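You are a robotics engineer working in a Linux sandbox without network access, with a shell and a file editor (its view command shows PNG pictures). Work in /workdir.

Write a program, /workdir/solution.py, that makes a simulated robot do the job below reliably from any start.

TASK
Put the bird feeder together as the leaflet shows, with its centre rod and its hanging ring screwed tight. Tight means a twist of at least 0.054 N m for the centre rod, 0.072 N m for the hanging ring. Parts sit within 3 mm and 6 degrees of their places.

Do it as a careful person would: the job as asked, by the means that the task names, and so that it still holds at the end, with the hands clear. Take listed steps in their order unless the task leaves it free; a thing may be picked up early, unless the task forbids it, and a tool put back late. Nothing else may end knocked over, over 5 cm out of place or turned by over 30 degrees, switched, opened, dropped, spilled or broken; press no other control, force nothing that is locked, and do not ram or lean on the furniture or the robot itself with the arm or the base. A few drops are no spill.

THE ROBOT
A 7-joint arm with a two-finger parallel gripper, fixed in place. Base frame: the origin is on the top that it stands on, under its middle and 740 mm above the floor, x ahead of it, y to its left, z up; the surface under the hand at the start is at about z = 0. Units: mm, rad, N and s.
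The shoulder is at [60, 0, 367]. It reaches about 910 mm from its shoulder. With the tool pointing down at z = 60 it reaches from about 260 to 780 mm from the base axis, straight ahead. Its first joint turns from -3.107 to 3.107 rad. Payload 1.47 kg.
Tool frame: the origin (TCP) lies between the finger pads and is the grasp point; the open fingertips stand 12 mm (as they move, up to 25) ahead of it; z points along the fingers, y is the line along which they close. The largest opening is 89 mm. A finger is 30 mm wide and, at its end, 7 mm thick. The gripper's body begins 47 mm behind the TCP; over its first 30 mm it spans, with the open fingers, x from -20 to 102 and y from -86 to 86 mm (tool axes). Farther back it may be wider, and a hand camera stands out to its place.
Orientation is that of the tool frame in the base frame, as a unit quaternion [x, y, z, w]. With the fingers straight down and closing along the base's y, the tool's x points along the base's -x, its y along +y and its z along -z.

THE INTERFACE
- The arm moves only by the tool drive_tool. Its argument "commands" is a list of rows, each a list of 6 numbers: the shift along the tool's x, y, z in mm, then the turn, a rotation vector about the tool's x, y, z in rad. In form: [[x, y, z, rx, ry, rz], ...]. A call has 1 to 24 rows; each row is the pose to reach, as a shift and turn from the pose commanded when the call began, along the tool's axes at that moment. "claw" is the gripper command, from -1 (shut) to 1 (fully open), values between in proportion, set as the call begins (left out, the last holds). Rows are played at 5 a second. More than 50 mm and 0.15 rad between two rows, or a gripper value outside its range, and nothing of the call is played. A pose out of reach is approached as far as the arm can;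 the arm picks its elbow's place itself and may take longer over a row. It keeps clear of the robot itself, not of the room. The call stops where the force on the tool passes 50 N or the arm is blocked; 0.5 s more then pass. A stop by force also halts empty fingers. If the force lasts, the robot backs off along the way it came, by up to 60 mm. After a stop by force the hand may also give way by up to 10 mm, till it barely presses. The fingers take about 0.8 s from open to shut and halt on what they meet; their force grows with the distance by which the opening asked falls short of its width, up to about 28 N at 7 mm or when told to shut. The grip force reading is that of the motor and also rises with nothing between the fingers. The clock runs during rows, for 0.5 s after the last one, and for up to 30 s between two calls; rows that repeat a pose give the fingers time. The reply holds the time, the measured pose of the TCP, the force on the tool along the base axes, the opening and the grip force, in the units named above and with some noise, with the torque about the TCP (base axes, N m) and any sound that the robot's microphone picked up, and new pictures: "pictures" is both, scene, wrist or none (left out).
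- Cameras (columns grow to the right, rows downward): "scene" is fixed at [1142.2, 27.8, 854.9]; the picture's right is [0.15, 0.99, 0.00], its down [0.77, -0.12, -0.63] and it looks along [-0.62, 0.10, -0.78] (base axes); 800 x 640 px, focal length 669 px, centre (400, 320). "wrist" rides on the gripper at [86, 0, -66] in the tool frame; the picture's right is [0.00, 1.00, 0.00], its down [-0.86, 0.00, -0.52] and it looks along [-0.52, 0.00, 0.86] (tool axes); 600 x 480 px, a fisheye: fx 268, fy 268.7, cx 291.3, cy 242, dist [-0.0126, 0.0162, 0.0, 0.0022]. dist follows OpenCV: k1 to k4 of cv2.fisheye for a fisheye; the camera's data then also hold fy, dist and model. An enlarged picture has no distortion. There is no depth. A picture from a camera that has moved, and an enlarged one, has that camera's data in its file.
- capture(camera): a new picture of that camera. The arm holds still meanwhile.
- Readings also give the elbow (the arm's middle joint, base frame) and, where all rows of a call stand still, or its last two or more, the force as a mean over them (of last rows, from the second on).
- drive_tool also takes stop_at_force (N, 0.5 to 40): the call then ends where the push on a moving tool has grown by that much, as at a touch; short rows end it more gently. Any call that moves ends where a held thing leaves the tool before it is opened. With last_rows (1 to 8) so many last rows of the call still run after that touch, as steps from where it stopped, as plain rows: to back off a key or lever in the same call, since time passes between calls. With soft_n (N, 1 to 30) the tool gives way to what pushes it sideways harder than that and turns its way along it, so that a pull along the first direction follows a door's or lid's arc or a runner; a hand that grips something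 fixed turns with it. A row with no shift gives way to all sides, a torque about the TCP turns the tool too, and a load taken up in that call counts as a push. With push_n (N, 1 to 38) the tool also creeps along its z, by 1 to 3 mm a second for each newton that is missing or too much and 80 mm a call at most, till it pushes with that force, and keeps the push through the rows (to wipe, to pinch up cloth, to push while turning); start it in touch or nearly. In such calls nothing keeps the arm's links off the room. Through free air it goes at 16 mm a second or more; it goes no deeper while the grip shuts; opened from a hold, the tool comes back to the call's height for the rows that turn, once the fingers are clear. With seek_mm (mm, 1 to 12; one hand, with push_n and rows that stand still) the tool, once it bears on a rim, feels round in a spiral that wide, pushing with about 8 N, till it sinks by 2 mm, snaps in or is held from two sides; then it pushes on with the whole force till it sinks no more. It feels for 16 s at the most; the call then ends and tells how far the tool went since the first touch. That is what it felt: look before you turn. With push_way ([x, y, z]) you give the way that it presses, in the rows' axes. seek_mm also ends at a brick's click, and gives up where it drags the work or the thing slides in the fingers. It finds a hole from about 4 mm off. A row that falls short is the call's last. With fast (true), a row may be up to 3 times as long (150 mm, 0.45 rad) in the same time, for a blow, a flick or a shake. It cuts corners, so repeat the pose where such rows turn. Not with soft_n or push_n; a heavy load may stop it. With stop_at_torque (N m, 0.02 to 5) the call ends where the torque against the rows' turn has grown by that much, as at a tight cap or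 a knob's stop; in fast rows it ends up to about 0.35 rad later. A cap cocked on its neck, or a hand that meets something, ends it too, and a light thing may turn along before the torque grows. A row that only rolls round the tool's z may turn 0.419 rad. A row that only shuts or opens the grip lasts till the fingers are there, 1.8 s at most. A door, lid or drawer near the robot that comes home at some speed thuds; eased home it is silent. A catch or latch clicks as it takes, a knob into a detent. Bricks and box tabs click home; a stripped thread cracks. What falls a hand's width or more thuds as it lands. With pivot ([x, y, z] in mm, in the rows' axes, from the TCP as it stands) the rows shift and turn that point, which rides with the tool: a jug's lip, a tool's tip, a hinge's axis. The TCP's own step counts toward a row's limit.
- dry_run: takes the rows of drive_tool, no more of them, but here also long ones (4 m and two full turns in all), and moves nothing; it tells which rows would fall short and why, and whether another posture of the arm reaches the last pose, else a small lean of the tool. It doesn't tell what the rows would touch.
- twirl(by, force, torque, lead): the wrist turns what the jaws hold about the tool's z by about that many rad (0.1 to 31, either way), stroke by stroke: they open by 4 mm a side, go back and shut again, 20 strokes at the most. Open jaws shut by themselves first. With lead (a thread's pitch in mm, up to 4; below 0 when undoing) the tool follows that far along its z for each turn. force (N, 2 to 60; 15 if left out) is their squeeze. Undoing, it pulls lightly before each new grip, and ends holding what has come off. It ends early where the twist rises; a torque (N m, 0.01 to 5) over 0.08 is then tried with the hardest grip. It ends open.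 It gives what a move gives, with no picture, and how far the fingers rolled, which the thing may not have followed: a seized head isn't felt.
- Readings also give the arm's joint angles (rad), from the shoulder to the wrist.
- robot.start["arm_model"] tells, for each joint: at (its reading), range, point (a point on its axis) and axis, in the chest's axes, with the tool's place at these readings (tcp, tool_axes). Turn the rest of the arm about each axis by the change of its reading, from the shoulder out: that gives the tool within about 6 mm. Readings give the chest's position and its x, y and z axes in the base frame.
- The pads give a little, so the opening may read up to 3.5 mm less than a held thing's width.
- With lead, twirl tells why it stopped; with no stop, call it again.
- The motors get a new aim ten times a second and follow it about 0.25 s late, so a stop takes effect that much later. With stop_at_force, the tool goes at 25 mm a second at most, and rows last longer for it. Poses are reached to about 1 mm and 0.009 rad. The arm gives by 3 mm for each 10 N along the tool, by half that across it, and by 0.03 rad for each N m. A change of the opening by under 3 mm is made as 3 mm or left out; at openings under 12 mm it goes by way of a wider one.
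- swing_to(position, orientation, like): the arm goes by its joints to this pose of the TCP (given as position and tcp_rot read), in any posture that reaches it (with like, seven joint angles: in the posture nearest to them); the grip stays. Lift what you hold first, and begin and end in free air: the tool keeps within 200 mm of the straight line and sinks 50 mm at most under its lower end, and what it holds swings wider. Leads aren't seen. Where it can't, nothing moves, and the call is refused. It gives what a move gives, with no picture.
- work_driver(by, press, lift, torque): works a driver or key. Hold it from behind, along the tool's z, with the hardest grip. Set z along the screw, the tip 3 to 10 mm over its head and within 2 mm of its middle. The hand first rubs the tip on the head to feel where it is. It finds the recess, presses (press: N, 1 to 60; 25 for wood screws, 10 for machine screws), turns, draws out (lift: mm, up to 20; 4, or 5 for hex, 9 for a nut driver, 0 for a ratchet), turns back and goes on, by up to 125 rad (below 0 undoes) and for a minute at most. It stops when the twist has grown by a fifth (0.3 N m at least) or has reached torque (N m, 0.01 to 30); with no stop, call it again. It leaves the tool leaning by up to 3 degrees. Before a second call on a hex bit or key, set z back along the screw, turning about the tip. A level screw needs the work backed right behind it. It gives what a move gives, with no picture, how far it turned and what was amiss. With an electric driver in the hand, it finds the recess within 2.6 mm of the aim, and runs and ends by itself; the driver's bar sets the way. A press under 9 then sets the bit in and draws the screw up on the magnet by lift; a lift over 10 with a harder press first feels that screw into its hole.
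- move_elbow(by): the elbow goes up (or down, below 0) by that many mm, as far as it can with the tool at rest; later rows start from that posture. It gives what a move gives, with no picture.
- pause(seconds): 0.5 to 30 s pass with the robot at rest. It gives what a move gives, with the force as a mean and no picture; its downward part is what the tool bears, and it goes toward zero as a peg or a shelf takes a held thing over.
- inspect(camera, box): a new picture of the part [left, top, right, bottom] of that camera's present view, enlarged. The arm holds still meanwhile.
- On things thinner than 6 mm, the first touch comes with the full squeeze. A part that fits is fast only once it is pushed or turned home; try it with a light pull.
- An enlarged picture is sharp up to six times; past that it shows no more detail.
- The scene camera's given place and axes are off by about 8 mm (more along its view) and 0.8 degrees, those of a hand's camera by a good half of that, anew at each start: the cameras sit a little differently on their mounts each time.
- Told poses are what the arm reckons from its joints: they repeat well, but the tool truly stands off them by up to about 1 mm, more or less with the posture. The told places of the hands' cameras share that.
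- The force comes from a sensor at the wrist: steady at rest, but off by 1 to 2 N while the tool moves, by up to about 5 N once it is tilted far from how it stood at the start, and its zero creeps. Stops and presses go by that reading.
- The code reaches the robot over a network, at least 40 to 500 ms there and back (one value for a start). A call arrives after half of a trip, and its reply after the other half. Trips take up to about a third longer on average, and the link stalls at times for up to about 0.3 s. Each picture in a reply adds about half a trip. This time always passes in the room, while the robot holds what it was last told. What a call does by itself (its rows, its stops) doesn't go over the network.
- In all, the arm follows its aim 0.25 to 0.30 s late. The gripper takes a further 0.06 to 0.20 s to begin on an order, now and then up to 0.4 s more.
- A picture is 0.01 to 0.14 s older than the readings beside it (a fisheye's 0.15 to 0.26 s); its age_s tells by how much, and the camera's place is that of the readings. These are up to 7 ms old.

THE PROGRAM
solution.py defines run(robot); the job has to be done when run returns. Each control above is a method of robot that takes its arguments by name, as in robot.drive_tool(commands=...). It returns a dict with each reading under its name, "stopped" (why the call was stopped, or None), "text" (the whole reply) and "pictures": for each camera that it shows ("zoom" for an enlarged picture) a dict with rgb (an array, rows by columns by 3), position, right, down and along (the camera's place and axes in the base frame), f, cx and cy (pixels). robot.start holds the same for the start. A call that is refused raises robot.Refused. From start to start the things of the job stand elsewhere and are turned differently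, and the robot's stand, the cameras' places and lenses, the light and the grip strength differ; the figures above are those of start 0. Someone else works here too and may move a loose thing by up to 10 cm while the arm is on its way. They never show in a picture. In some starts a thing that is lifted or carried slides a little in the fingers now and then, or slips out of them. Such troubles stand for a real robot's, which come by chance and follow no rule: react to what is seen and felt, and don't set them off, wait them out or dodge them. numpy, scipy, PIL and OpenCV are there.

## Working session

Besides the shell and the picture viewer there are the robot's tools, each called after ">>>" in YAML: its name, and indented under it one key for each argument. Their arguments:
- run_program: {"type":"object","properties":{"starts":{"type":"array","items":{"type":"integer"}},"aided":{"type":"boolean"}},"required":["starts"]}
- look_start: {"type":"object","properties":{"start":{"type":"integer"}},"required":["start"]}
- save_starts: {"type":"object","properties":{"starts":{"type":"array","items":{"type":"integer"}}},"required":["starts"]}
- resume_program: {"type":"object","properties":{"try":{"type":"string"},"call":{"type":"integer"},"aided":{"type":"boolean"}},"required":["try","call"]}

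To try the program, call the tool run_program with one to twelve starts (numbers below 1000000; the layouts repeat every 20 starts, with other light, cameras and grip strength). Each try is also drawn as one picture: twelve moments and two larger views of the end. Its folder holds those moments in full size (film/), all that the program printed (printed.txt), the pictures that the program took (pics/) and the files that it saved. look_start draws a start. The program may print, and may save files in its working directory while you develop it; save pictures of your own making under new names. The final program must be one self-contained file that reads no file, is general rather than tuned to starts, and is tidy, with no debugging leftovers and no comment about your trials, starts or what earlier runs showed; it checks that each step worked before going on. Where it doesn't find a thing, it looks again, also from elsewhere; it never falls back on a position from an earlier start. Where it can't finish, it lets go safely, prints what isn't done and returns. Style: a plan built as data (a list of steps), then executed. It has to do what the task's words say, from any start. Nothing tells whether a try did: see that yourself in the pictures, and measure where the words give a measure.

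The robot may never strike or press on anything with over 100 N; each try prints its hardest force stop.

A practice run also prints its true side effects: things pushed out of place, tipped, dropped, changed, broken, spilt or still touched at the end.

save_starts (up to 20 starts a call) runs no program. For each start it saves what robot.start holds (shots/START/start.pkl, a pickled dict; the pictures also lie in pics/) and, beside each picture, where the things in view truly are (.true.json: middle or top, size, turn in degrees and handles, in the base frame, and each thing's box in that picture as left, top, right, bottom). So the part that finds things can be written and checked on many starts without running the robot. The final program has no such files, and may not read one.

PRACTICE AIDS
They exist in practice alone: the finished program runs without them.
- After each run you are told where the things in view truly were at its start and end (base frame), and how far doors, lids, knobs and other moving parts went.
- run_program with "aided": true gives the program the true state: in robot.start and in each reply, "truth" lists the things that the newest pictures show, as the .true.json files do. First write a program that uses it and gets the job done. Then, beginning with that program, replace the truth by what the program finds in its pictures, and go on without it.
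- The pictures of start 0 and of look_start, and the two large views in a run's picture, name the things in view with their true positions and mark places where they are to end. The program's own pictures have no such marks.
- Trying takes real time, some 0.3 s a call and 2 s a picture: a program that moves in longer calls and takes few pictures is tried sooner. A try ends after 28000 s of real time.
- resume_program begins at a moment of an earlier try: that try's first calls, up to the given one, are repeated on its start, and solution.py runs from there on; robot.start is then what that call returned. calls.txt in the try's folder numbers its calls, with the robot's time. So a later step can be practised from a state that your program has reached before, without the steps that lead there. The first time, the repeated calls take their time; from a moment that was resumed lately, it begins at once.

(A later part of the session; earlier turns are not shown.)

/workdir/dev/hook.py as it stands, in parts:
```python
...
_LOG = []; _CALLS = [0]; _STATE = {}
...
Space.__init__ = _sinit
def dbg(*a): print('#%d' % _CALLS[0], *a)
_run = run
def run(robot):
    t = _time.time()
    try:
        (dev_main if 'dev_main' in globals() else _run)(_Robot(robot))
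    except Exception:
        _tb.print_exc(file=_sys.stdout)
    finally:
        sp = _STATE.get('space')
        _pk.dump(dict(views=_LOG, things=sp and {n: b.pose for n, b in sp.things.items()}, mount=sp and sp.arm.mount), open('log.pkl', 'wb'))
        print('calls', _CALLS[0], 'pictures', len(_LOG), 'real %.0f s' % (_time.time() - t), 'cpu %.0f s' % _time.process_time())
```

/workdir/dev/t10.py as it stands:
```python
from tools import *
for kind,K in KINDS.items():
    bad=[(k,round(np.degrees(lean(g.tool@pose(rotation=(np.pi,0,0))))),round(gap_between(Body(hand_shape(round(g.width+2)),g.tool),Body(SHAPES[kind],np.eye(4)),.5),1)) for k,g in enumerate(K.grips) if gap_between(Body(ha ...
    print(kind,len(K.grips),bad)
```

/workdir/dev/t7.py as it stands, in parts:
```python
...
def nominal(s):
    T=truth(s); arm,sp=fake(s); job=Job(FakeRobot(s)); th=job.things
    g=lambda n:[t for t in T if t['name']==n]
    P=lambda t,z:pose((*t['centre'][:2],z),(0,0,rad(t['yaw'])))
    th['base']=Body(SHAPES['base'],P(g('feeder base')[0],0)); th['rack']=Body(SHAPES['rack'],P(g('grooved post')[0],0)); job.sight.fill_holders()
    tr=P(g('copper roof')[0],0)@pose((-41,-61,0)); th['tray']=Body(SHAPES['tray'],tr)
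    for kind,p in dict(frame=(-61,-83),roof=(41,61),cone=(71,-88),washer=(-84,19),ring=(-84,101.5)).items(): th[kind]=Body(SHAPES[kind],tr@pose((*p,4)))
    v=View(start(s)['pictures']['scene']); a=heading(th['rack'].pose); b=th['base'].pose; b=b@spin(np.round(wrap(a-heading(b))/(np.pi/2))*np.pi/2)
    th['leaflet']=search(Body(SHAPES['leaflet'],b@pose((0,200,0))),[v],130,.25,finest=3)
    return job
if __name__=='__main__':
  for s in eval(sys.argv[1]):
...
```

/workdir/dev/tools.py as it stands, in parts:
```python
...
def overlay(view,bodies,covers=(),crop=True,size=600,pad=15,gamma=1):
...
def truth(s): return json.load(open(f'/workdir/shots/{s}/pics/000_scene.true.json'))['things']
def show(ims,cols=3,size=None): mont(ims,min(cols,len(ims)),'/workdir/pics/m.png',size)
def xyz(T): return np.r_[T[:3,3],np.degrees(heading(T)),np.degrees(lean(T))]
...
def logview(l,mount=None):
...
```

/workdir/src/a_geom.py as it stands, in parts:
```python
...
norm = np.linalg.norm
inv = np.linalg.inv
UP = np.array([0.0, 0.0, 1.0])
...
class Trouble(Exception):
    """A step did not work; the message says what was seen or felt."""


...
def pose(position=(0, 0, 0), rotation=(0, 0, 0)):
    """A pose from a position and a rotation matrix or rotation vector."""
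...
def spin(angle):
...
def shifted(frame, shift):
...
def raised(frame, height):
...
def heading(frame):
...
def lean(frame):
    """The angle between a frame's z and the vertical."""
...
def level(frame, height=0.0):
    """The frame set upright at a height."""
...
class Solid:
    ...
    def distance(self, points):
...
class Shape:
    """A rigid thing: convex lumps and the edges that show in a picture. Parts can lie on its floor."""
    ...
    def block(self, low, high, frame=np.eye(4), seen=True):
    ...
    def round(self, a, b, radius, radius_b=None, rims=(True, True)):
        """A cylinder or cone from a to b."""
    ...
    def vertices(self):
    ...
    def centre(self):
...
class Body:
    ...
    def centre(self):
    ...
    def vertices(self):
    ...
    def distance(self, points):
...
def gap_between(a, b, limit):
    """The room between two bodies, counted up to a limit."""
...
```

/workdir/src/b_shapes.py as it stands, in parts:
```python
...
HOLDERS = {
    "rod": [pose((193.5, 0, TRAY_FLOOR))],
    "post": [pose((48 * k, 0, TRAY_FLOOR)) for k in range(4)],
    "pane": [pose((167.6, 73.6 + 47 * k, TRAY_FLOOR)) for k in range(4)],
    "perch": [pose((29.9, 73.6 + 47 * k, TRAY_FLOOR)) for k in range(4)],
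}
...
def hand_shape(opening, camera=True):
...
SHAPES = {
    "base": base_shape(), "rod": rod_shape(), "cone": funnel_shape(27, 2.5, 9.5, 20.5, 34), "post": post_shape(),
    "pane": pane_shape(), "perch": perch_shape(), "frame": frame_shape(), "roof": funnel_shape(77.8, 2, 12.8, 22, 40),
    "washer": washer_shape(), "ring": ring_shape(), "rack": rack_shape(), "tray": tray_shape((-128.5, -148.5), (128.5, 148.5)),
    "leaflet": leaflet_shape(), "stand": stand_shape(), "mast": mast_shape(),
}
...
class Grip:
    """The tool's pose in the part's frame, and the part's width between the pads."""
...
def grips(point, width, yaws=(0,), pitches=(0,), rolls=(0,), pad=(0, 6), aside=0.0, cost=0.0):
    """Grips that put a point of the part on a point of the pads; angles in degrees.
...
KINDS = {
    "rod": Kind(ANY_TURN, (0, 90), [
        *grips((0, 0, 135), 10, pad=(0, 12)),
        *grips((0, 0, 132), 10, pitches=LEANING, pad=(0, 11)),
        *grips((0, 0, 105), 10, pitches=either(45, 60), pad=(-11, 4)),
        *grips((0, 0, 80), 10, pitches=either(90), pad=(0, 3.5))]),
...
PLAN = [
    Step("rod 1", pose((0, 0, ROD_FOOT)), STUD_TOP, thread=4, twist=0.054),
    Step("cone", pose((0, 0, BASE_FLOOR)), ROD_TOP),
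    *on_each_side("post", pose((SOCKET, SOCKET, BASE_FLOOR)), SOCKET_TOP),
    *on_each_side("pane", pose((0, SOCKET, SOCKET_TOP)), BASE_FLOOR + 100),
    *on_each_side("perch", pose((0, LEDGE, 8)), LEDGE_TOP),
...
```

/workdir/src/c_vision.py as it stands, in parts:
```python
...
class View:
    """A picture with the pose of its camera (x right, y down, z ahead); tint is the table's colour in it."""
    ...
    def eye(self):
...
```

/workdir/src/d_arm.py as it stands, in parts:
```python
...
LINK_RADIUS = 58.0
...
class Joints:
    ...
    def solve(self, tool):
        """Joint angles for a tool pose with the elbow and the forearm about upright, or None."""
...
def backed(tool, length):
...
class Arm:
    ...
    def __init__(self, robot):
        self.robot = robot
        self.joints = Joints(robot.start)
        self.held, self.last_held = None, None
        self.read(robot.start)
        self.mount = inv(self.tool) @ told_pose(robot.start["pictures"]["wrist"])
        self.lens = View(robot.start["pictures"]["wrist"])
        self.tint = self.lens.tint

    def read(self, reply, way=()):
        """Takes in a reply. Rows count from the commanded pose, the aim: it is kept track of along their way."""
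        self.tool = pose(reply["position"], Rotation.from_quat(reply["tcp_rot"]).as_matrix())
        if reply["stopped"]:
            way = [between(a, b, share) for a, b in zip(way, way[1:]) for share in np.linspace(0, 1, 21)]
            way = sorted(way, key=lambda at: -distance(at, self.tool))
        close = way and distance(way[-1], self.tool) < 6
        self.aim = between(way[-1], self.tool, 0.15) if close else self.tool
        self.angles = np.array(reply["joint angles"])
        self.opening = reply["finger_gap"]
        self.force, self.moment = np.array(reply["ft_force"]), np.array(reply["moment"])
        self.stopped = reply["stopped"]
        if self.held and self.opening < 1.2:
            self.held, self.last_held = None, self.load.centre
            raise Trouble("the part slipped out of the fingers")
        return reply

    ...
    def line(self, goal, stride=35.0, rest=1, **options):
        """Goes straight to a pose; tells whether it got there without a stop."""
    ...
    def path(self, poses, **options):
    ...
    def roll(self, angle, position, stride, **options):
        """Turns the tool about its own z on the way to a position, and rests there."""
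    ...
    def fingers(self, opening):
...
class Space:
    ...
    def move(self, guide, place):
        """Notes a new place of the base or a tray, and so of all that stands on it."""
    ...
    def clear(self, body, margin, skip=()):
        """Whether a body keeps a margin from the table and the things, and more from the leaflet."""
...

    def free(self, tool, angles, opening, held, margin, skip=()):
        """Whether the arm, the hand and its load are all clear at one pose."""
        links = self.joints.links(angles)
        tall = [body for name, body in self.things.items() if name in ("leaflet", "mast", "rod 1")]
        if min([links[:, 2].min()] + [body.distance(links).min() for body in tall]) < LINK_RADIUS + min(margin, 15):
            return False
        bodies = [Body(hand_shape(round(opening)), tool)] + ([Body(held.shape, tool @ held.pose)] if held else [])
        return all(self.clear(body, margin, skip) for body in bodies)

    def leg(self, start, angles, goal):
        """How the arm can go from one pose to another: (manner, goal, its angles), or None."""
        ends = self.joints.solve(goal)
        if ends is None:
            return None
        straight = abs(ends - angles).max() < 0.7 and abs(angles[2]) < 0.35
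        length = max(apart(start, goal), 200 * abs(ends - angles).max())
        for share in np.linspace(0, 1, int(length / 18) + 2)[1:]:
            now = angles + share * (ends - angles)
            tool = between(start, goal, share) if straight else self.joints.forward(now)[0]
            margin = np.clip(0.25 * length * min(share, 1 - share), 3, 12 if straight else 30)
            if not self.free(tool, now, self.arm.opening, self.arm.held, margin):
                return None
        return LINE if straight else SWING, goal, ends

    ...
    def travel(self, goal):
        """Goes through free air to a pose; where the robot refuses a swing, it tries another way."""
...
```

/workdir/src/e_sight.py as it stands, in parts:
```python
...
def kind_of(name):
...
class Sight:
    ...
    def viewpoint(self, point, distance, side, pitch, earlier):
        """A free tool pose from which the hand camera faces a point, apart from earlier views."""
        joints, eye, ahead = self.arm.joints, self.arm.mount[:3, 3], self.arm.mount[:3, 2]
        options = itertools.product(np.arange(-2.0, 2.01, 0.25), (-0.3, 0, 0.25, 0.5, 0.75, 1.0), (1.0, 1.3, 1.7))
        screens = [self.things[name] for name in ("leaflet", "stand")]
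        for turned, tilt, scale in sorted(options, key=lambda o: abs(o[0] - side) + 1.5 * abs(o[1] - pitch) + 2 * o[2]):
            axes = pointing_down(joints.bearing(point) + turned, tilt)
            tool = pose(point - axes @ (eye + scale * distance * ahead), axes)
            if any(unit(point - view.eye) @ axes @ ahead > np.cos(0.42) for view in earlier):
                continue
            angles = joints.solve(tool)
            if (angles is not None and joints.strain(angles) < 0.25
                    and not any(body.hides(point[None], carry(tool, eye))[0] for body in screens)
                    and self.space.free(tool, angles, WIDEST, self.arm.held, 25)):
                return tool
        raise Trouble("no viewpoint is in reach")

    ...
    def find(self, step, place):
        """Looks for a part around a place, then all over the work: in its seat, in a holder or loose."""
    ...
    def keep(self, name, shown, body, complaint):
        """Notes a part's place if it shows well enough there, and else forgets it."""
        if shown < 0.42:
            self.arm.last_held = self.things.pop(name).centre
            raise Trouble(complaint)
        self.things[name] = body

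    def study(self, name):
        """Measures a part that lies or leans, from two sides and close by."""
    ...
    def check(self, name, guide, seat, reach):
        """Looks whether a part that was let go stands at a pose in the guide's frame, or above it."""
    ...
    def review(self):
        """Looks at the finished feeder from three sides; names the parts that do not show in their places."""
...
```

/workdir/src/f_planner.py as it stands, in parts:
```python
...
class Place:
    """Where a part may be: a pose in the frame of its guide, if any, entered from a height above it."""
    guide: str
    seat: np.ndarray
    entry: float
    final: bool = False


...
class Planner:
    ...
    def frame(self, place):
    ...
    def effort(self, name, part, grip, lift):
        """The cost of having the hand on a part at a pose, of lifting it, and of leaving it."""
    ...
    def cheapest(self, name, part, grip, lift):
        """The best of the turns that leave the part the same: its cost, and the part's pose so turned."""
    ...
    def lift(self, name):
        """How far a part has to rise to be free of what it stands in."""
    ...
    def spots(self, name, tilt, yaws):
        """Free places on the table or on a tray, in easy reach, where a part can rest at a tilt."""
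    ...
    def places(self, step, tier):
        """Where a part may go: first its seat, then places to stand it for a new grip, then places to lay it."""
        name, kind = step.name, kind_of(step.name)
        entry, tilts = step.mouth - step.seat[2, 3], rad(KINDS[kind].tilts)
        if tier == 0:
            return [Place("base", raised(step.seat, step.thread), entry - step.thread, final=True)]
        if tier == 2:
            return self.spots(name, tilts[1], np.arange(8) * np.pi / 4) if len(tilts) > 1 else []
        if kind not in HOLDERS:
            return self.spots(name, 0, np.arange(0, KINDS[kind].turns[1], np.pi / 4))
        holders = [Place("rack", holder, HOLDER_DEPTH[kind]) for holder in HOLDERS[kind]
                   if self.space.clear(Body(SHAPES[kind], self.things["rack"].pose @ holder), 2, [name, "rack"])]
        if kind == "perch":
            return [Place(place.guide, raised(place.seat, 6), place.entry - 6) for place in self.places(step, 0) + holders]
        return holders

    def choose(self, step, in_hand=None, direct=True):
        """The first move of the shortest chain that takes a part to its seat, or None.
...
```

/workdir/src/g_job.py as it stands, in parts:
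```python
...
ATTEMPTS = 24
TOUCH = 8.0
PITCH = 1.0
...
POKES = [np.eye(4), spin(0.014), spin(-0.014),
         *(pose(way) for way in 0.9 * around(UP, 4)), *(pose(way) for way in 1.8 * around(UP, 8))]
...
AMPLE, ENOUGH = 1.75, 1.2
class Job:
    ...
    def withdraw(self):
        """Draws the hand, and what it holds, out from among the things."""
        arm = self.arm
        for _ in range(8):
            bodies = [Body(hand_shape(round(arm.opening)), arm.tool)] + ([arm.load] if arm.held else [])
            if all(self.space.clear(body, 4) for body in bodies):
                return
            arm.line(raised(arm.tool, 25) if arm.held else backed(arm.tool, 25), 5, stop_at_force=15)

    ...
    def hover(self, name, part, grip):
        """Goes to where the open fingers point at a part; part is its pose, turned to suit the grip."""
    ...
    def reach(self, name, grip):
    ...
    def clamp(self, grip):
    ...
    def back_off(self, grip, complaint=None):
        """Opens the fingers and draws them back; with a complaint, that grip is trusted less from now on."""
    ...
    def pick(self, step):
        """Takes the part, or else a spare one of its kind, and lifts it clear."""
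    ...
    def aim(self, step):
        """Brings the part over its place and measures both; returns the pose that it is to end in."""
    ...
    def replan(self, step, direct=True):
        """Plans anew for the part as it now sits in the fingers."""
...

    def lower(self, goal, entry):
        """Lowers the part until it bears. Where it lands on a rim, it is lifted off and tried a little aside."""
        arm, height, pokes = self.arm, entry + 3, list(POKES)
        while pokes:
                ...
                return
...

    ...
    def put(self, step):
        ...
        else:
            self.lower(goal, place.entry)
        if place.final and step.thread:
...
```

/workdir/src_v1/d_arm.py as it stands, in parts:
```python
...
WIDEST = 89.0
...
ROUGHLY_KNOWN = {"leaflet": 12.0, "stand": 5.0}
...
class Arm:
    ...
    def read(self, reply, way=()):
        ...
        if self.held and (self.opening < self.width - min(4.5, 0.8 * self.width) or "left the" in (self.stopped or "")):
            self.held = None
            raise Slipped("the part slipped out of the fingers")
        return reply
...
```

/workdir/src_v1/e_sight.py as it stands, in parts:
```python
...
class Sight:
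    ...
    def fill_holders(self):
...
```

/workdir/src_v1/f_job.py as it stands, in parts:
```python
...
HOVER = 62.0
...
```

```bash
cd /workdir; python3 - <<'E'
p='src/a_geom.py'; s=open(p).read()
s=s.replace('''    """A step did not work; the message says what was seen or felt."""
''','''    """A step did not work. The message says what was seen or felt; place, where a lost part was last."""

    def __init__(self, message, place=None):
        super().__init__(message)
        self.place = place
''')
open(p,'w').write(s)
p='src/d_arm.py'; s=open(p).read()
s=s.replace("        self.held, self.last_held = None, None\n","        self.held = None\n")
s=s.replace('''            self.held, self.last_held = None, self.load.centre
            raise Trouble("the part slipped out of the fingers")
''','''            self.held, place = None, self.load.centre
            raise Trouble("the part slipped out of the fingers", place)
''')
s=s.replace('''    def free(self, tool, angles, opening, held, margin, skip=()):
        """Whether the arm, the hand and its load are all clear at one pose."""
        links = self.joints.links(angles)
        tall = [body for name, body in self.things.items() if name in ("leaflet", "mast", "rod 1")]
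        if min([links[:, 2].min()] + [body.distance(links).min() for body in tall]) < LINK_RADIUS + min(margin, 15):
            return False
        bodies = [Body(hand_shape(round(opening)), tool)] + ([Body(held.shape, tool @ held.pose)] if held else [])
        return all(self.clear(body, margin, skip) for body in bodies)
''','''    def links_clear(self, angles, margin):
        links = self.joints.links(angles)
        tall = [body for name, body in self.things.items() if name in ("leaflet", "mast", "rod 1")]
        return min([links[:, 2].min()] + [body.distance(links).min() for body in tall]) > LINK_RADIUS + margin

    def hand_clear(self, tool, opening, margin):
        """Whether the hand and its load are clear of everything at a pose."""
        held = self.arm.held
        bodies = [Body(hand_shape(round(opening)), tool)] + ([Body(held.shape, tool @ held.pose)] if held else [])
        return all(self.clear(body, margin) for body in bodies)

    def free(self, tool, angles, opening, margin):
        return self.links_clear(angles, min(margin, 15)) and self.hand_clear(tool, opening, margin)
''')
s=s.replace("self.free(tool, now, self.arm.opening, self.arm.held, margin)","self.free(tool, now, self.arm.opening, margin)")
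open(p,'w').write(s)
p='src/e_sight.py'; s=open(p).read()
s=s.replace("self.space.free(tool, angles, WIDEST, self.arm.held, 25)","self.space.free(tool, angles, WIDEST, 25)")
s=s.replace('''            self.arm.last_held = self.things.pop(name).centre
            raise Trouble(complaint)
''','''            raise Trouble(complaint, self.things.pop(name).centre)
''')
open(p,'w').write(s)
p='src/f_planner.py'; s=open(p).read()
s=s.replace('''    """Where a part may be: a pose in the frame of its guide, if any, entered from a height above it."""
    guide: str
    seat: np.ndarray
    entry: float
    final: bool = False
''','''    """Where a part is let go: a pose in the frame of its guide, if any, entered from a height above it.

    drop tells how far the part then still slides down by itself.
    """
    guide: str
    seat: np.ndarray
    entry: float
    final: bool = False
    drop: float = 0.0
''')
s=s.replace("[Place(place.guide, raised(place.seat, 6), place.entry - 6) for place","[Place(place.guide, raised(place.seat, 6), place.entry - 6, drop=6) for place")
open(p,'w').write(s)
p='src/g_job.py'; s=open(p).read()
s=s.replace('''            bodies = [Body(hand_shape(round(arm.opening)), arm.tool)] + ([arm.load] if arm.held else [])
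            if all(self.space.clear(body, 4) for body in bodies):
''','''            if self.space.hand_clear(arm.tool, arm.opening, 4):
''')
i=s.index('    def lower(self')
s=s[:i]+'''    def lower(self, goal, place):
        """Lowers the part into its place. Where it lands on a rim, it is lifted off and tried a little aside."""
        arm, height, pokes = self.arm, place.entry + 3, list(POKES)
        while pokes:
            tried = goal @ pokes.pop(0)
            tool = tried @ inv(arm.held.pose)
            arm.line(raised(tool, height), 6)
            arm.line(raised(tool, 0 if place.drop else -8), 1.5, rest=0, stop_at_force=TOUCH)
            before, height = height, (arm.load.pose - goal)[2, 3]
            dbg("lower", (arm.load.pose - goal)[:3, 3], arm.force)
            if height < -5:
                raise Trouble("nothing bears the part in its place")
            if height < 2.3:
                return
            if height < before - 7 and len(pokes) < len(POKES) - 1:
                goal, pokes = tried, POKES[1:]
            height += 2.5
        raise Trouble("the part does not go in")

    def put(self, step):
        """Sets the part in its place, lets go and looks at it. After repeated misses it is set aside for a new grip."""
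        arm, name = self.arm, step.name
        self.misses += 1
        if self.misses > 6:
            raise Trouble("the part was set down", self.set_down(name))
        if self.misses == 4:
            self.replan(step, direct=False)
        goal = self.aim(step)
        place, seat = self.move.place, self.move.seat
        self.lower(goal, place)
        if place.final and step.thread:
            seat = raised(seat @ spin(-self.start_thread(name)), 0)
        self.things[name], arm.held, self.misses = arm.load, None, 0
        self.back_off(self.move.grip)
        if place.guide:
            self.sight.check(name, place.guide, raised(seat, -place.drop), place.entry + place.drop + 4)
        else:
            self.sight.study(name)

    def set_down(self, name):
        """Lowers the part onto a free spot just as it is held, and lets go; returns where that was."""
        arm, bearing = self.arm, self.arm.joints.bearing
        for spot in (place.seat[:3, 3] for place in self.planner.spots(name, 0, [0])):
            tool = spin(bearing(spot) - bearing(arm.tool[:3, 3])) @ arm.tool
            load = Body(arm.held.shape, tool @ arm.held.pose)
            tool = shifted(tool, spot + 15 * UP - (*load.centre[:2], load.vertices[:, 2].min()))
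            angles = arm.joints.solve(tool)
            if angles is not None and self.space.free(tool, angles, self.move.grip.opening, 3):
                self.space.travel(raised(tool, 40))
                arm.line(raised(tool, -45), 2, stop_at_force=TOUCH)
                arm.held, self.misses = None, 0
                self.back_off(self.move.grip)
                return spot
        raise Trouble("there is no room to set the part down")

    # Screwing

    def start_thread(self, name):
        """Gives a part on its thread a first turn, as far as its grip allows; returns the angle."""
        arm, grip = self.arm, Grip(inv(self.arm.held.pose), self.move.grip.width)
        start = arm.aim @ arm.held.pose
        poses = [raised(start @ spin(-angle), -0.5 - PITCH * angle / (2 * np.pi)) for angle in np.arange(0, 1.5, 0.1)]
        poses = poses[:1] + list(itertools.takewhile(lambda part: self.planner.effort(name, part, grip, 0) < 4, poses[1:]))
        arm.path([part @ grip.tool for part in poses], stop_at_force=12)
        dbg("start thread", len(poses), arm.force, arm.moment, arm.stopped)
        return heading(inv(arm.load.pose) @ start)

    def stroke(self, step, position, zero):
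        """Turns to the end of the wrist's way, and on by small steps if the part resists; tells whether it is tight."""
        arm, twists = self.arm, []
        arm.roll(max(np.pi / 2 - arm.joints.wrist_turn(arm.aim), 0), position, 0.3, stop_at_torque=0.08)
        dbg("stroke", arm.tool[:3, 3] - position, arm.force, round(arm.moment[2] - zero, 3), "STOP" if arm.stopped else "")
        if not arm.stopped and arm.moment[2] - zero < 0.6 * step.twist:
            return False
        for _ in range(8):
            arm.roll(0.1, position, 0.3)
            twists.append(arm.moment[2] - zero)
            if sum(twist > AMPLE * step.twist for twist in twists) == 2:
                break
        dbg("twists", np.array(twists) * 1000)
        return np.median(twists[-3:]) > ENOUGH * step.twist

    def on_axis(self, name):
        """A part's pose in the base's frame, set upright on the centre line."""
        local = inv(self.things["base"].pose) @ self.things[name].pose
        return pose(local[2, 3] * UP, (0, 0, heading(local)))

    def screw(self, step):
        """Screws a part home that stands on its thread, half a turn to each grip."""
        arm, name, part, base = self.arm, step.name, self.things[step.name], self.things["base"]
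        grip, wrist_turn = KINDS[kind_of(name)].grips[0], arm.joints.wrist_turn
        around_it = Grip(grip.tool, 2 * norm(part.shape.vertices[:, :2], axis=1).max())
        self.hover(name, self.planner.cheapest(name, base.pose @ self.on_axis(name), grip, 0)[1], grip)
        self.sight.check(name, "base", self.on_axis(name), 6)
        part = self.things[name]
        part.pose = base.pose @ self.on_axis(name)
        self.reach(name, grip)
        for _ in range(2 * step.thread + 10):
            zero, start, position = arm.moment[2], wrist_turn(arm.aim), (part.pose @ grip.tool)[:3, 3]
            self.clamp(grip)
            tight = self.stroke(step, position - (PITCH / 2 + 0.6) * UP, zero)
            angle = wrist_turn(arm.aim) - start
            sunk = min(PITCH * angle / (2 * np.pi), (part.pose - step.seat)[2, 3])
            part.pose = raised(part.pose @ spin(-angle), -sunk)
            if tight:
                dbg("tight with", (part.pose - step.seat)[2, 3].round(2), "mm left")
                self.back_off(around_it)
                self.sight.check(name, "base", level(self.on_axis(name), step.seat[2, 3]), step.thread + 2)
                if (self.things[name].pose - step.seat)[2, 3] > 2.6:
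                    raise Trouble("the part is tight but not down")
                return self.tight.add(name)
            arm.fingers(around_it.opening)
            arm.roll(-np.pi * (wrist_turn(arm.aim) > 0.9), position - sunk * UP, 0.39)
        self.back_off(around_it, "the part does not get tight")

    # The steps

    def is_home(self, step):
        """Whether the part stands in its seat, or on its thread."""
        miss = inv(self.things["base"].pose @ step.seat) @ self.things[step.name].pose
        if step.thread:
            return norm(miss[:2, 3]) < 6 and lean(miss) < 0.2 and miss[2, 3] < step.thread + 3
        return norm(miss[:3, 3]) < 2.6 and lean(miss) < 0.07

    def survey(self):
        for _ in range(3):
            try:
                return self.sight.survey()
            except Trouble as trouble:
                print(f"looking round: {trouble}")
        raise Trouble("the things of the job were not found")

    def fit(self, step):
        """Does whatever the part needs next, until it is in its place."""
        name = step.name
        clue = self.things["rack" if kind_of(name) in HOLDERS else "tray"].centre
        for _ in range(ATTEMPTS):
            try:
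                self.withdraw()
                if self.arm.held:
                    self.put(step)
                elif name not in self.things:
                    self.sight.find(step, clue)
                elif not self.is_home(step):
                    self.pick(step)
                elif step.thread and name not in self.tight:
                    self.screw(step)
                else:
                    seat = level(self.on_axis(name), step.seat[2, 3]) if step.thread else step.seat
                    self.things[name].pose = self.things["base"].pose @ seat
                    return self.sight.feeder.append(name)
            except Trouble as trouble:
                print(f"{name}: {trouble}")
                clue = clue if trouble.place is None else trouble.place
        raise Trouble(f"the {name} could not be fitted")

    def leave(self):
        """Sets down what is still in the fingers and lifts the hand clear."""
        arm = self.arm
        try:
            self.withdraw()
            if arm.held:
                self.set_down(None)
        except Trouble as trouble:
            print(f"leaving: {trouble}")
        arm.line(raised(arm.tool, max(300 - arm.tool[2, 3], 0)), 5, stop_at_force=15)
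'''
s=s.replace("seat = raised(seat @ spin(-self.start_thread(name)), 0)","seat = seat @ spin(-self.start_thread(name))")
s=s.replace('''    def leave(self):''','''    def leave(self, name):''').replace("self.set_down(None)","self.set_down(name)")
s=s.replace("self.lower(goal, place.entry)","self.lower(goal, place)")
open(p,'w').write(s)
E
cat > src/z_run.py <<'E'


def run(robot):
    job = Job(robot)
    undone = [step.name for step in PLAN]
    try:
        job.survey()
        for step in PLAN:
            job.fit(step)
            undone.remove(step.name)
        undone = job.sight.review()
    except (Trouble, robot.Refused) as trouble:
        print(f"stopped: {trouble}")
        job.leave(undone[0] if undone else None)
    print(f"not done: {', '.join(undone)}" if undone else "the feeder is complete")
E
cat > dev/x1.py <<'E'

def _save(job, tag):
    _pk.dump(dict(things={n: b.pose for n, b in job.things.items()}, mount=job.arm.mount, tint=job.arm.tint, feeder=job.sight.feeder, call=_CALLS[0] + _STATE.get('call0', 0),
                  wrist={k: v for k, v in _LOG[0]['pic'].items()}), open('state_%s.pkl' % tag.replace(' ', ''), 'wb'))
    print('==', tag, 'call', _CALLS[0] + _STATE.get('call0', 0), 'real %.0f' % (_time.time() - _T0))
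_T0 = _time.time()
def dev_main(robot):
    if RESUME:
        st = _pk.load(open(RESUME, 'rb')); robot.start.setdefault('pictures', {})['wrist'] = st['wrist']; _STATE['call0'] = st['call']
    job = Job(robot)
    if RESUME:
        job.things.update({n: Body(SHAPES[kind_of(n)], p) for n, p in st['things'].items()}); job.arm.mount = st['mount']; job.arm.tint = st['tint']; job.sight.feeder[:] = st['feeder']
    else:
        job.survey(); _save(job, 'survey')
    for step in PLAN:
        if LAST == 'survey': return
        if step.name not in job.sight.feeder:
            job.fit(step); _save(job, step.name)
            if step.name == LAST: return
    print('review', job.sight.review())
E
python3 - <<'E'
p='/workdir/dev/hook.py'; s=open(p).read()
s=s.replace("def dbg(*a): print('#%d' % _CALLS[0], *a)","_DBG = open('dbg.log', 'w')\ndef dbg(*a): _print('#%d' % (_CALLS[0] + _STATE.get('call0', 0)), 'p%d' % (len(_LOG) - 1), *a, file=_DBG, flush=True)\n_print = print\ndef print(*a, **k):\n    _print(*a, **k)\n    if not k: dbg('!!', *a)")
s=s.replace("    except Exception:\n        _tb.print_exc(file=_sys.stdout)","    except Exception:\n        _tb.print_exc(file=_sys.stdout); _tb.print_exc(file=_DBG); _DBG.flush()")
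open(p,'w').write(s)
p='/workdir/dev/t7.py'; s=open(p).read()
s=s.replace("job.sight.fill_holders()","[th.__setitem__(f'{k} {n}',Body(SHAPES[k],th['rack'].pose@h)) for k,H in HOLDERS.items() for n,h in enumerate(H,1)]")
i=s.index("if __name__")
s=s[:i]+'''def solve(job,step,quiet=False):
    out=[]
    for _ in range(4):
        t=time.time(); m=job.planner.choose(step)
        if m is None: return out+['NONE %.0fs'%(time.time()-t)]
        job.things[step.name].pose=raised(job.planner.frame(m.place)@m.seat,-m.place.drop)
        out.append('%s/g%d%s'%('F' if m.place.final else m.place.guide or ('lie' if lean(m.seat)>.5 else 'spot'),KINDS[kind_of(step.name)].grips.index(m.grip),'(%.0fs)'%(time.time()-t) if time.time()-t>3 else ''))
        if job.is_home(step): return out
    return out+['LOOP']
if __name__=='__main__':
  for s in eval(sys.argv[1]):
    job=nominal(s); print('start',s,*['%s:%s'%(step.name,'>'.join(solve(job,step))) for step in PLAN],flush=True)
'''
open(p,'w').write(s)
E
./b ring; cd dev; timeout 100 python3 t10.py; (timeout 500 python3 t7.py "[0,1,2,3,4]" > /tmp/a.txt 2>&1 & timeout 500 python3 t7.py "[5,6,8,9]" > /tmp/b.txt 2>&1; wait); cat /tmp/a.txt /tmp/b.txt
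```

```text
1986 solution.py
rod 17 []
cone 17 []
post 19 []
pane 18 []
perch 45 []
frame 66 []
roof 11 []
washer 11 []
ring 61 []
start 0 rod 1:F/g0 cone:F/g8 post 1:F/g0 post 2:F/g0 post 3:F/g0 post 4:F/g0 pane 1:F/g3 pane 2:F/g3 pane 3:F/g3 pane 4:F/g3 perch 1:F/g3 perch 2:F/g3 perch 3:F/g4 perch 4:F/g6 frame:F/g34 roof:F/g0 washer:F/g1 ring:F/g0
start 1 rod 1:F/g0 cone:F/g6(3s) post 1:F/g0 post 2:F/g0 post 3:F/g0 post 4:F/g0 pane 1:F/g3 pane 2:F/g9 pane 3:F/g3 pane 4:F/g3 perch 1:F/g3 perch 2:F/g3 perch 3:F/g4 perch 4:F/g4 frame:NONE 4s roof:F/g0 washer:NONE 4s ring:F/g1
start 2 rod 1:F/g3 cone:F/g8 post 1:F/g0 post 2:F/g0 post 3:F/g0 post 4:F/g1 pane 1:F/g6 pane 2:F/g6 pane 3:F/g6 pane 4:F/g6 perch 1:F/g4 perch 2:F/g3 perch 3:F/g3 perch 4:F/g3 frame:F/g11 roof:F/g4 washer:F/g2 ring:F/g10
start 3 rod 1:F/g0 cone:F/g8 post 1:F/g0 post 2:F/g0 post 3:F/g0 post 4:F/g0 pane 1:F/g3 pane 2:F/g9 pane 3:F/g3 pane 4:F/g3 perch 1:F/g5 perch 2:F/g3 perch 3:F/g4 perch 4:F/g4 frame:F/g49 roof:F/g0 washer:F/g3 ring:F/g0
start 4 rod 1:F/g0 cone:F/g8 post 1:F/g0 post 2:F/g0 post 3:F/g0 post 4:F/g0 pane 1:F/g3 pane 2:F/g3 pane 3:F/g3 pane 4:F/g3 perch 1:F/g3 perch 2:F/g3 perch 3:F/g4 perch 4:F/g6 frame:F/g34 roof:F/g0 washer:F/g1 ring:F/g0
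start 5 rod 1:F/g3 cone:F/g8 post 1:F/g0 post 2:F/g0 post 3:F/g0 post 4:F/g1 pane 1:NONE 1s pane 2:F/g6 pane 3:F/g6 pane 4:F/g6 perch 1:F/g0 perch 2:F/g3 perch 3:F/g3 perch 4:F/g4 frame:F/g55 roof:F/g6 washer:F/g4 ring:NONE 0s
start 6 rod 1:F/g0 cone:F/g8 post 1:F/g0 post 2:F/g0 post 3:F/g0 post 4:F/g0 pane 1:F/g3 pane 2:F/g9 pane 3:F/g9 pane 4:F/g3 perch 1:F/g3 perch 2:F/g3 perch 3:F/g4 perch 4:F/g4 frame:F/g20(4s) roof:F/g1 washer:F/g9(4s) ring:F/g7
start 8 rod 1:F/g0 cone:F/g8 post 1:F/g0 post 2:F/g0 post 3:F/g0 post 4:F/g0 pane 1:F/g3 pane 2:F/g3 pane 3:F/g3 pane 4:F/g3 perch 1:F/g3 perch 2:F/g3 perch 3:F/g4 perch 4:F/g4 frame:F/g29(3s) roof:F/g0 washer:F/g5 ring:F/g3
start 9 rod 1:F/g3 cone:F/g8 post 1:F/g0 post 2:F/g0 post 3:F/g0 post 4:F/g1 pane 1:NONE 1s pane 2:F/g6 pane 3:F/g6 pane 4:F/g6 perch 1:F/g0 perch 2:F/g3 perch 3:F/g3 perch 4:F/g4 frame:F/g55 roof:F/g6 washer:F/g4 ring:NONE 0s
```

```bash
cd /workdir/dev; cat > t11.py <<'E'
from t7 import *
from collections import Counter
def why(job,name,part,grip,lift):
    P=job.planner; tool,wide=part@grip.tool,grip.opening
    if tool[2,2]>-.45: return 'tilt'
    if abs(P.joints.wrist_turn(tool))>WRIST_LIMIT: return 'wrist'
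    checks=[(tool,wide,.7),(raised(tool,lift),grip.width,3),(backed(tool,HOVER),wide,5),(tool,grip.width,.7)]+[(raised(tool,h),grip.width,2) for h in np.arange(12,lift,20)]+[(backed(tool,d),wide,2) for d in (15,35)]
    for k,(at,o,m) in enumerate(checks):
        b=Body(hand_shape(round(o)),at)
        if b.vertices[:,2].min()<m: return 'table'
        for n,other in job.things.items():
            need=m+ROUGHLY_KNOWN.get(n,0)
            if n!=name and gap_between(b,other,need)<need: return '%s@%d'%(n,k)
    post=[P.joints.solve(at) for at,_,_ in checks[:3]]
    if any(a is None for a in post): return 'ik'+''.join('x' if a is None else '-' for a in post)
    if not all(job.space.links_clear(a,5) for a in post): return 'links'
    if np.ptp(post,axis=0).max()>.9: return 'ptp'
    return 'ok'
def report(job,name,part=None,lift=None):
    kind=kind_of(name); part=job.things[name].pose if part is None else part; lift=job.planner.lift(name) if lift is None else lift
    print(name,xyz(part),'lift',lift)
    for k,g in enumerate(KINDS[kind].grips):
        c=Counter(why(job,name,part@spin(a),g,lift) for a in KINDS[kind].turns)
        if set(c)!={'tilt'} and (kind!='frame' or k<22): print('  g%d'%k,dict(c))
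if __name__=='__main__':
    job=nominal(int(sys.argv[1])); name=sys.argv[2]
    for step in PLAN:
        if step.name==name: break
        job.things[step.name].pose=job.things['base'].pose@step.seat
    print({n:xyz(b.pose)[[0,1,3]] for n,b in job.things.items() if n in ('base','rack','tray','leaflet')})
    report(job,name)
    if len(sys.argv)>3: report(job,name,job.things['base'].pose@step.seat,step.mouth-step.seat[2,3]+20)
E
timeout 100 python3 t11.py 5 "pane 1"; timeout 100 python3 t11.py 1 frame;  timeout 100 python3 t11.py 1 washer; timeout 100 python3 t11.py 5 ring | head -24; python3 - <<'E'
from tools import *
for r in ('010_start5','010_start1'):
    L=load(r); print(r,{n:xyz(p) for n,p in L['things'].items() if n in('tray','ring','washer','frame','roof','leaflet','cone')})
print([(t['name'],t['centre'],t['yaw']) for t in truth(1) if t['name'] in('top frame','copper roof','seed cone')])
E
```

```text
{'base': array([426.,  63.,  38.]), 'rack': array([679., 134.,  45.]), 'tray': array([ 269.4 , -146.87,   46.  ]), 'leaflet': array([369.25, 236.53,  44.7 ])}
pane 1 [745.47 304.55   4.    45.     0.  ] lift 25
  g0 {'ok': 1, 'wrist': 1}
  g1 {'ikxxx': 1, 'wrist': 1}
  g2 {'ok': 1, 'wrist': 1}
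  g3 {'ikxxx': 1, 'wrist': 1}
  g4 {'ok': 1, 'wrist': 1}
  g5 {'ikxxx': 1, 'wrist': 1}
  g6 {'ok': 1, 'wrist': 1}
  g7 {'ikxxx': 1, 'wrist': 1}
  g8 {'ok': 1, 'wrist': 1}
  g9 {'ikxxx': 1, 'wrist': 1}
  g10 {'ok': 1, 'wrist': 1}
  g11 {'ikxxx': 1, 'wrist': 1}
  g12 {'ikxxx': 1, 'pane 2@0': 1}
  g13 {'pane 2@0': 1, 'ikxxx': 1}
  g14 {'ikxxx': 1, 'pane 2@0': 1}
  g15 {'pane 2@0': 1, 'ikxxx': 1}
{'base': array([578.,  41., 134.]), 'rack': array([502., 255., 135.]), 'tray': array([ 773.12, -156.86,  135.  ]), 'leaflet': array([487.69, -87.96, 125.62])}
frame [ 874.95 -141.3     4.    135.      0.  ] lift 15
  g0 {'wrist': 1, 'ikxxx': 3}
  g1 {'wrist': 1, 'ikxxx': 3}
  g2 {'ikxxx': 4}
  g3 {'wrist': 1, 'ikxxx': 3}
  g4 {'ikxxx': 4}
  g5 {'wrist': 1, 'ikxxx': 2, 'ikxx-': 1}
  g6 {'ikxx-': 1, 'ikxxx': 3}
  g7 {'wrist': 1, 'ikxxx': 2, 'ikxx-': 1}
  g8 {'ikxx-': 1, 'ikxxx': 3}
  g9 {'wrist': 1, 'ikxxx': 2, 'links': 1}
  g10 {'links': 1, 'ikxxx': 3}
  g11 {'wrist': 1, 'ikxxx': 3}
  g12 {'wrist': 1, 'ikxxx': 3}
  g13 {'wrist': 1, 'ikxxx': 3}
  g14 {'wrist': 1, 'ikxxx': 2, 'ikxx-': 1}
  g15 {'wrist': 1, 'ikxxx': 3}
  g16 {'wrist': 1, 'ikxxx': 2, 'ikxx-': 1}
  g17 {'wrist': 1, 'ikxxx': 3}
  g18 {'wrist': 1, 'ikxxx': 2, 'links': 1}
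  g19 {'wrist': 1, 'ikxxx': 3}
  g20 {'wrist': 1, 'ikxxx': 2, 'links': 1}
  g21 {'wrist': 1, 'ikxxx': 3}
{'base': array([578.,  41., 134.]), 'rack': array([502., 255., 135.]), 'tray': array([ 773.12, -156.86,  135.  ]), 'leaflet': array([487.69, -87.96, 125.62])}
washer [ 819.09 -229.69    4.    135.      0.  ] lift 15
  g0 {'wrist': 5, 'ikxxx': 19}
  g1 {'wrist': 5, 'ikxxx': 18, 'ikxx-': 1}
  g2 {'wrist': 5, 'ikxxx': 19}
  g3 {'wrist': 5, 'ikxxx': 12, 'ikxx-': 2, 'links': 4, 'ikx--': 1}
  g4 {'wrist': 5, 'ikxx-': 2, 'ikxxx': 17}
  g5 {'wrist': 5, 'ikxxx': 12, 'links': 6, 'ikx--': 1}
  g6 {'wrist': 5, 'ikx--': 1, 'ikxxx': 17, 'links': 1}
  g7 {'wrist': 5, 'ikxxx': 11, 'ikxx-': 1, 'links': 7}
  g8 {'wrist': 4, 'links': 3, 'ikxxx': 16, 'ikxx-': 1}
  g9 {'wrist': 6, 'ikxxx': 9, 'ikxx-': 1, 'links': 6, 'ring@0': 2}
  g10 {'wrist': 4, 'tray@0': 5, 'ikxxx': 12, 'ring@0': 1, 'ikxx-': 1, 'links': 1}
{'base': array([426.,  63.,  38.]), 'rack': array([679., 134.,  45.]), 'tray': array([ 269.4 , -146.87,   46.  ]), 'leaflet': array([369.25, 236.53,  44.7 ])}
ring [ 138.03 -136.78    4.     46.      0.  ] lift 115
  g0 {'stand@0': 2}
  g1 {'stand@0': 2}
  g2 {'stand@0': 2}
  g3 {'stand@0': 2}
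  g4 {'stand@0': 2}
  g5 {'stand@0': 2}
  g6 {'stand@0': 2}
  g7 {'stand@0': 2}
  g8 {'stand@0': 2}
  g9 {'wrist': 1, 'stand@0': 1}
  g10 {'stand@0': 2}
  g11 {'stand@0': 2}
  g12 {'stand@0': 2}
  g13 {'stand@0': 2}
  g14 {'stand@0': 2}
  g15 {'stand@0': 2}
  g16 {'stand@0': 2}
  g17 {'stand@0': 2}
  g18 {'stand@0': 2}
  g19 {'stand@0': 2}
  g20 {'stand@0': 2}
  g21 {'stand@0': 2}
010_start5 {'tray': array([ 271.96, -141.95,    0.  ,   44.04,    0.  ]), 'leaflet': array([375.88, 225.29,   0.  ,  43.48,   0.  ])}
010_start1 {'tray': array([ 730.35, -180.56,    0.  ,  125.59,    0.  ]), 'leaflet': array([ 495.12, -121.94,    0.  ,  125.44,    0.  ])}
[('seed cone', [786.0, -44.0, 21.0], 135.0), ('top frame', [876.0, -141.0, 16.0], 135.0), ('copper roof', [701.0, -171.0, 24.0], 135.0)]
```

```bash
cd /workdir/dev; timeout 100 python3 t11.py 5 ring | tail -36 | grep -v "{'stand@0': 2}"; python3 - <<'E'
from t7 import *
ims=[]
for s,run in ((5,'010_start5'),(1,'010_start1')):
    job=nominal(s); v=View(start(s)['pictures']['scene'])
    ims.append(overlay(v,[job.things[n] for n in ('stand','ring','washer','leaflet','frame')],crop=False,size=800))
show(ims,2)
E
```

```text
  g38 {'wrist': 1, 'stand@0': 1}
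  g40 {'wrist': 1, 'stand@0': 1}
  g42 {'wrist': 1, 'stand@0': 1}
  g55 {'wrist': 1, 'stand@0': 1}
  g56 {'table': 2}
  g57 {'wrist': 1, 'stand@0': 1}
  g58 {'table': 2}
```

View /workdir/pics/m.png

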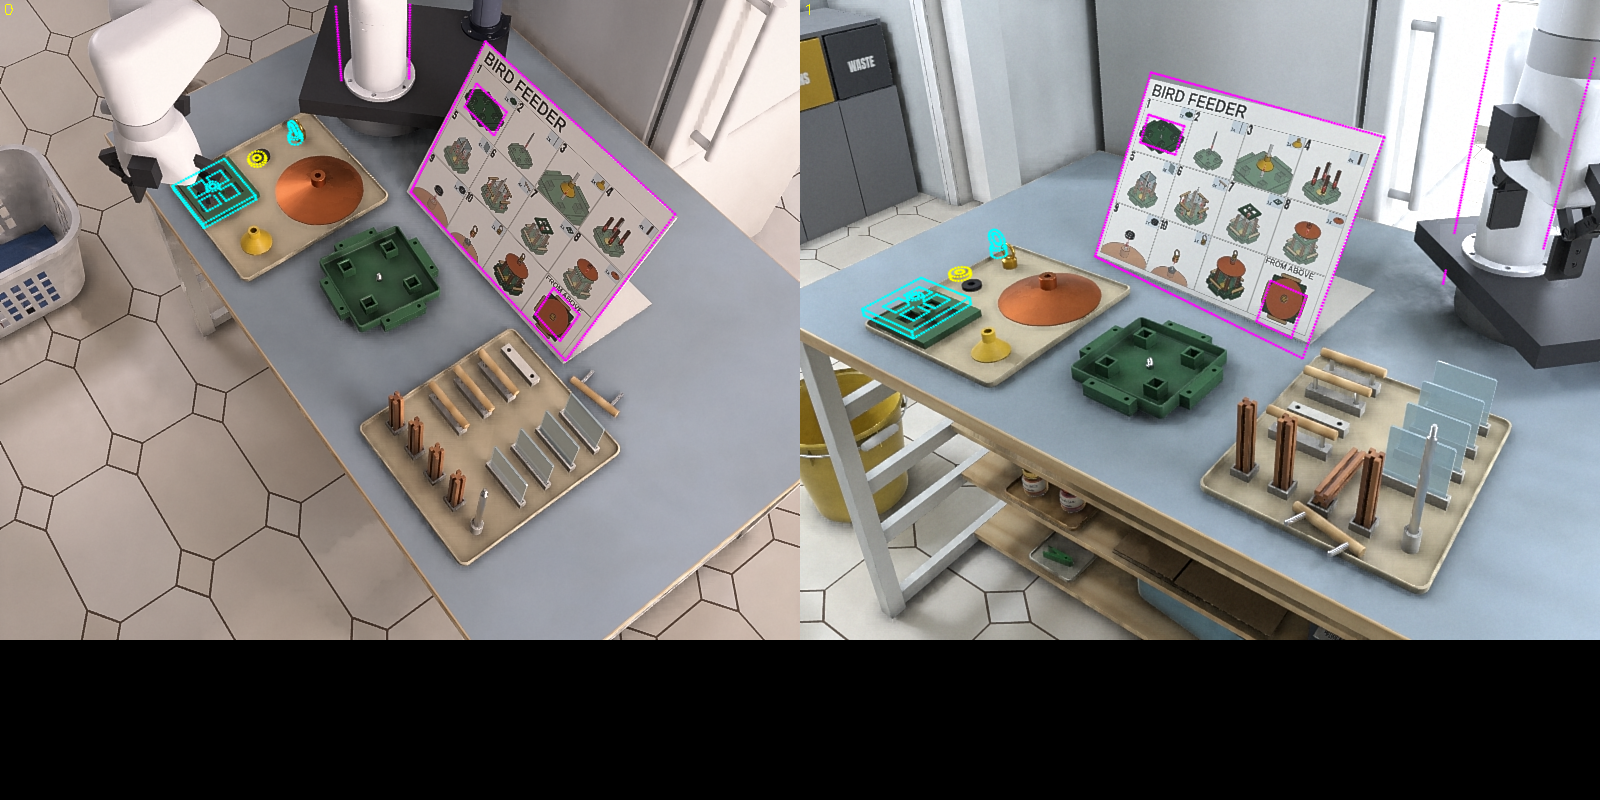

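```bash
cd /workdir/dev; python3 - <<'E'
from t7 import *
L=load('010_start5'); print(len(L['views']))
S=Shape(); S.block((-155, -131, 68), (137.5, 217, 101.5))
job=nominal(5); ims=[]
for l in L['views'][-2:]:
    v=logview(l,L['mount']); ims.append(overlay(v,[Body(S,np.eye(4)),job.things['ring']],crop=False,size=800,gamma=.6))
show(ims,2)
E
```

```text
8
```

View /workdir/pics/m.png

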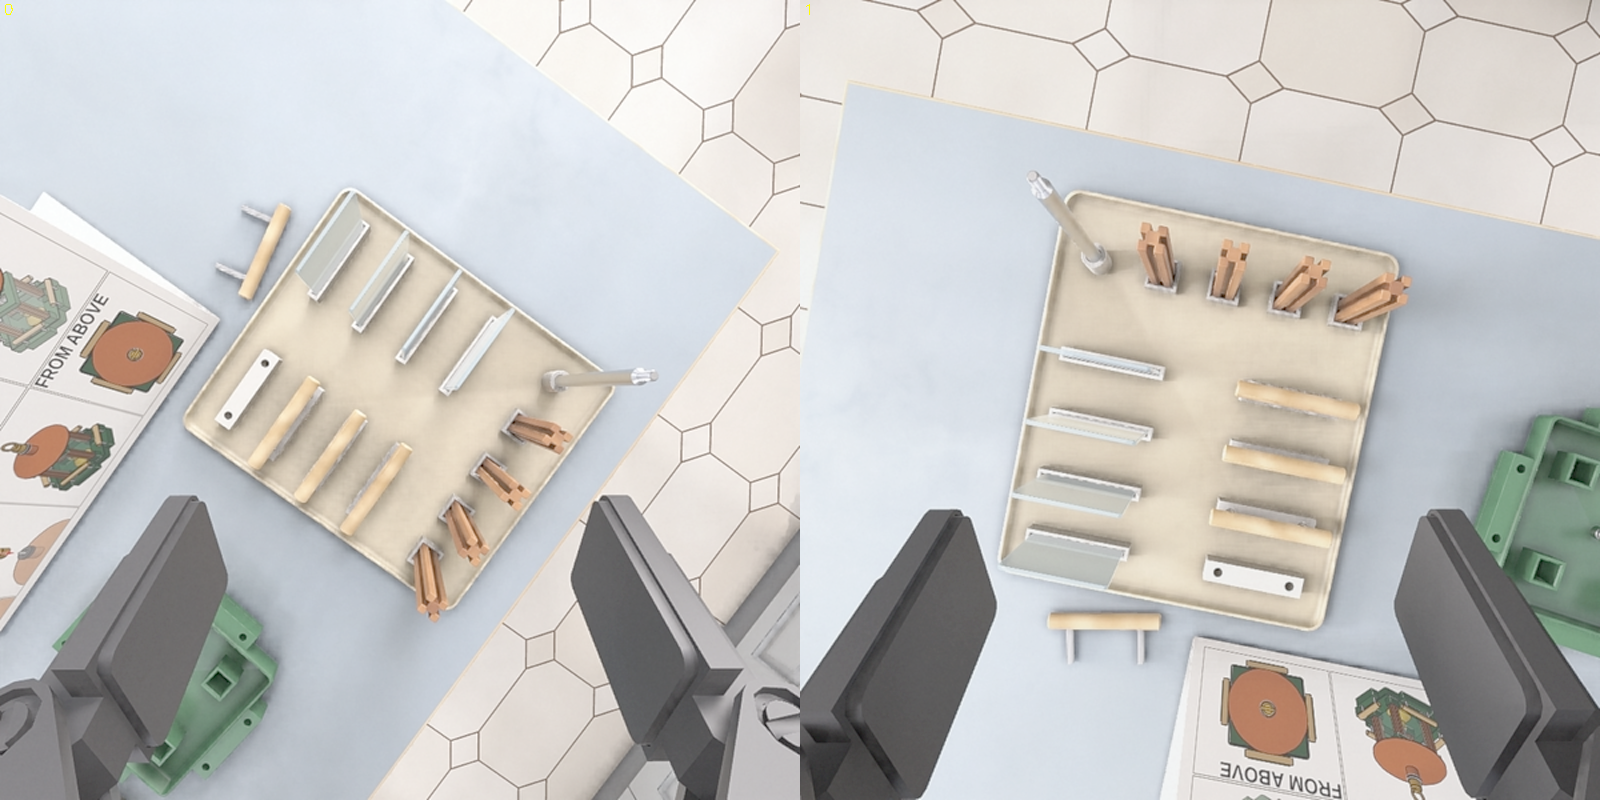

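```bash
cd /workdir
./b ring; python3 -m pyflakes solution.py 2>/dev/null | head
```

```text
1986 solution.py
```

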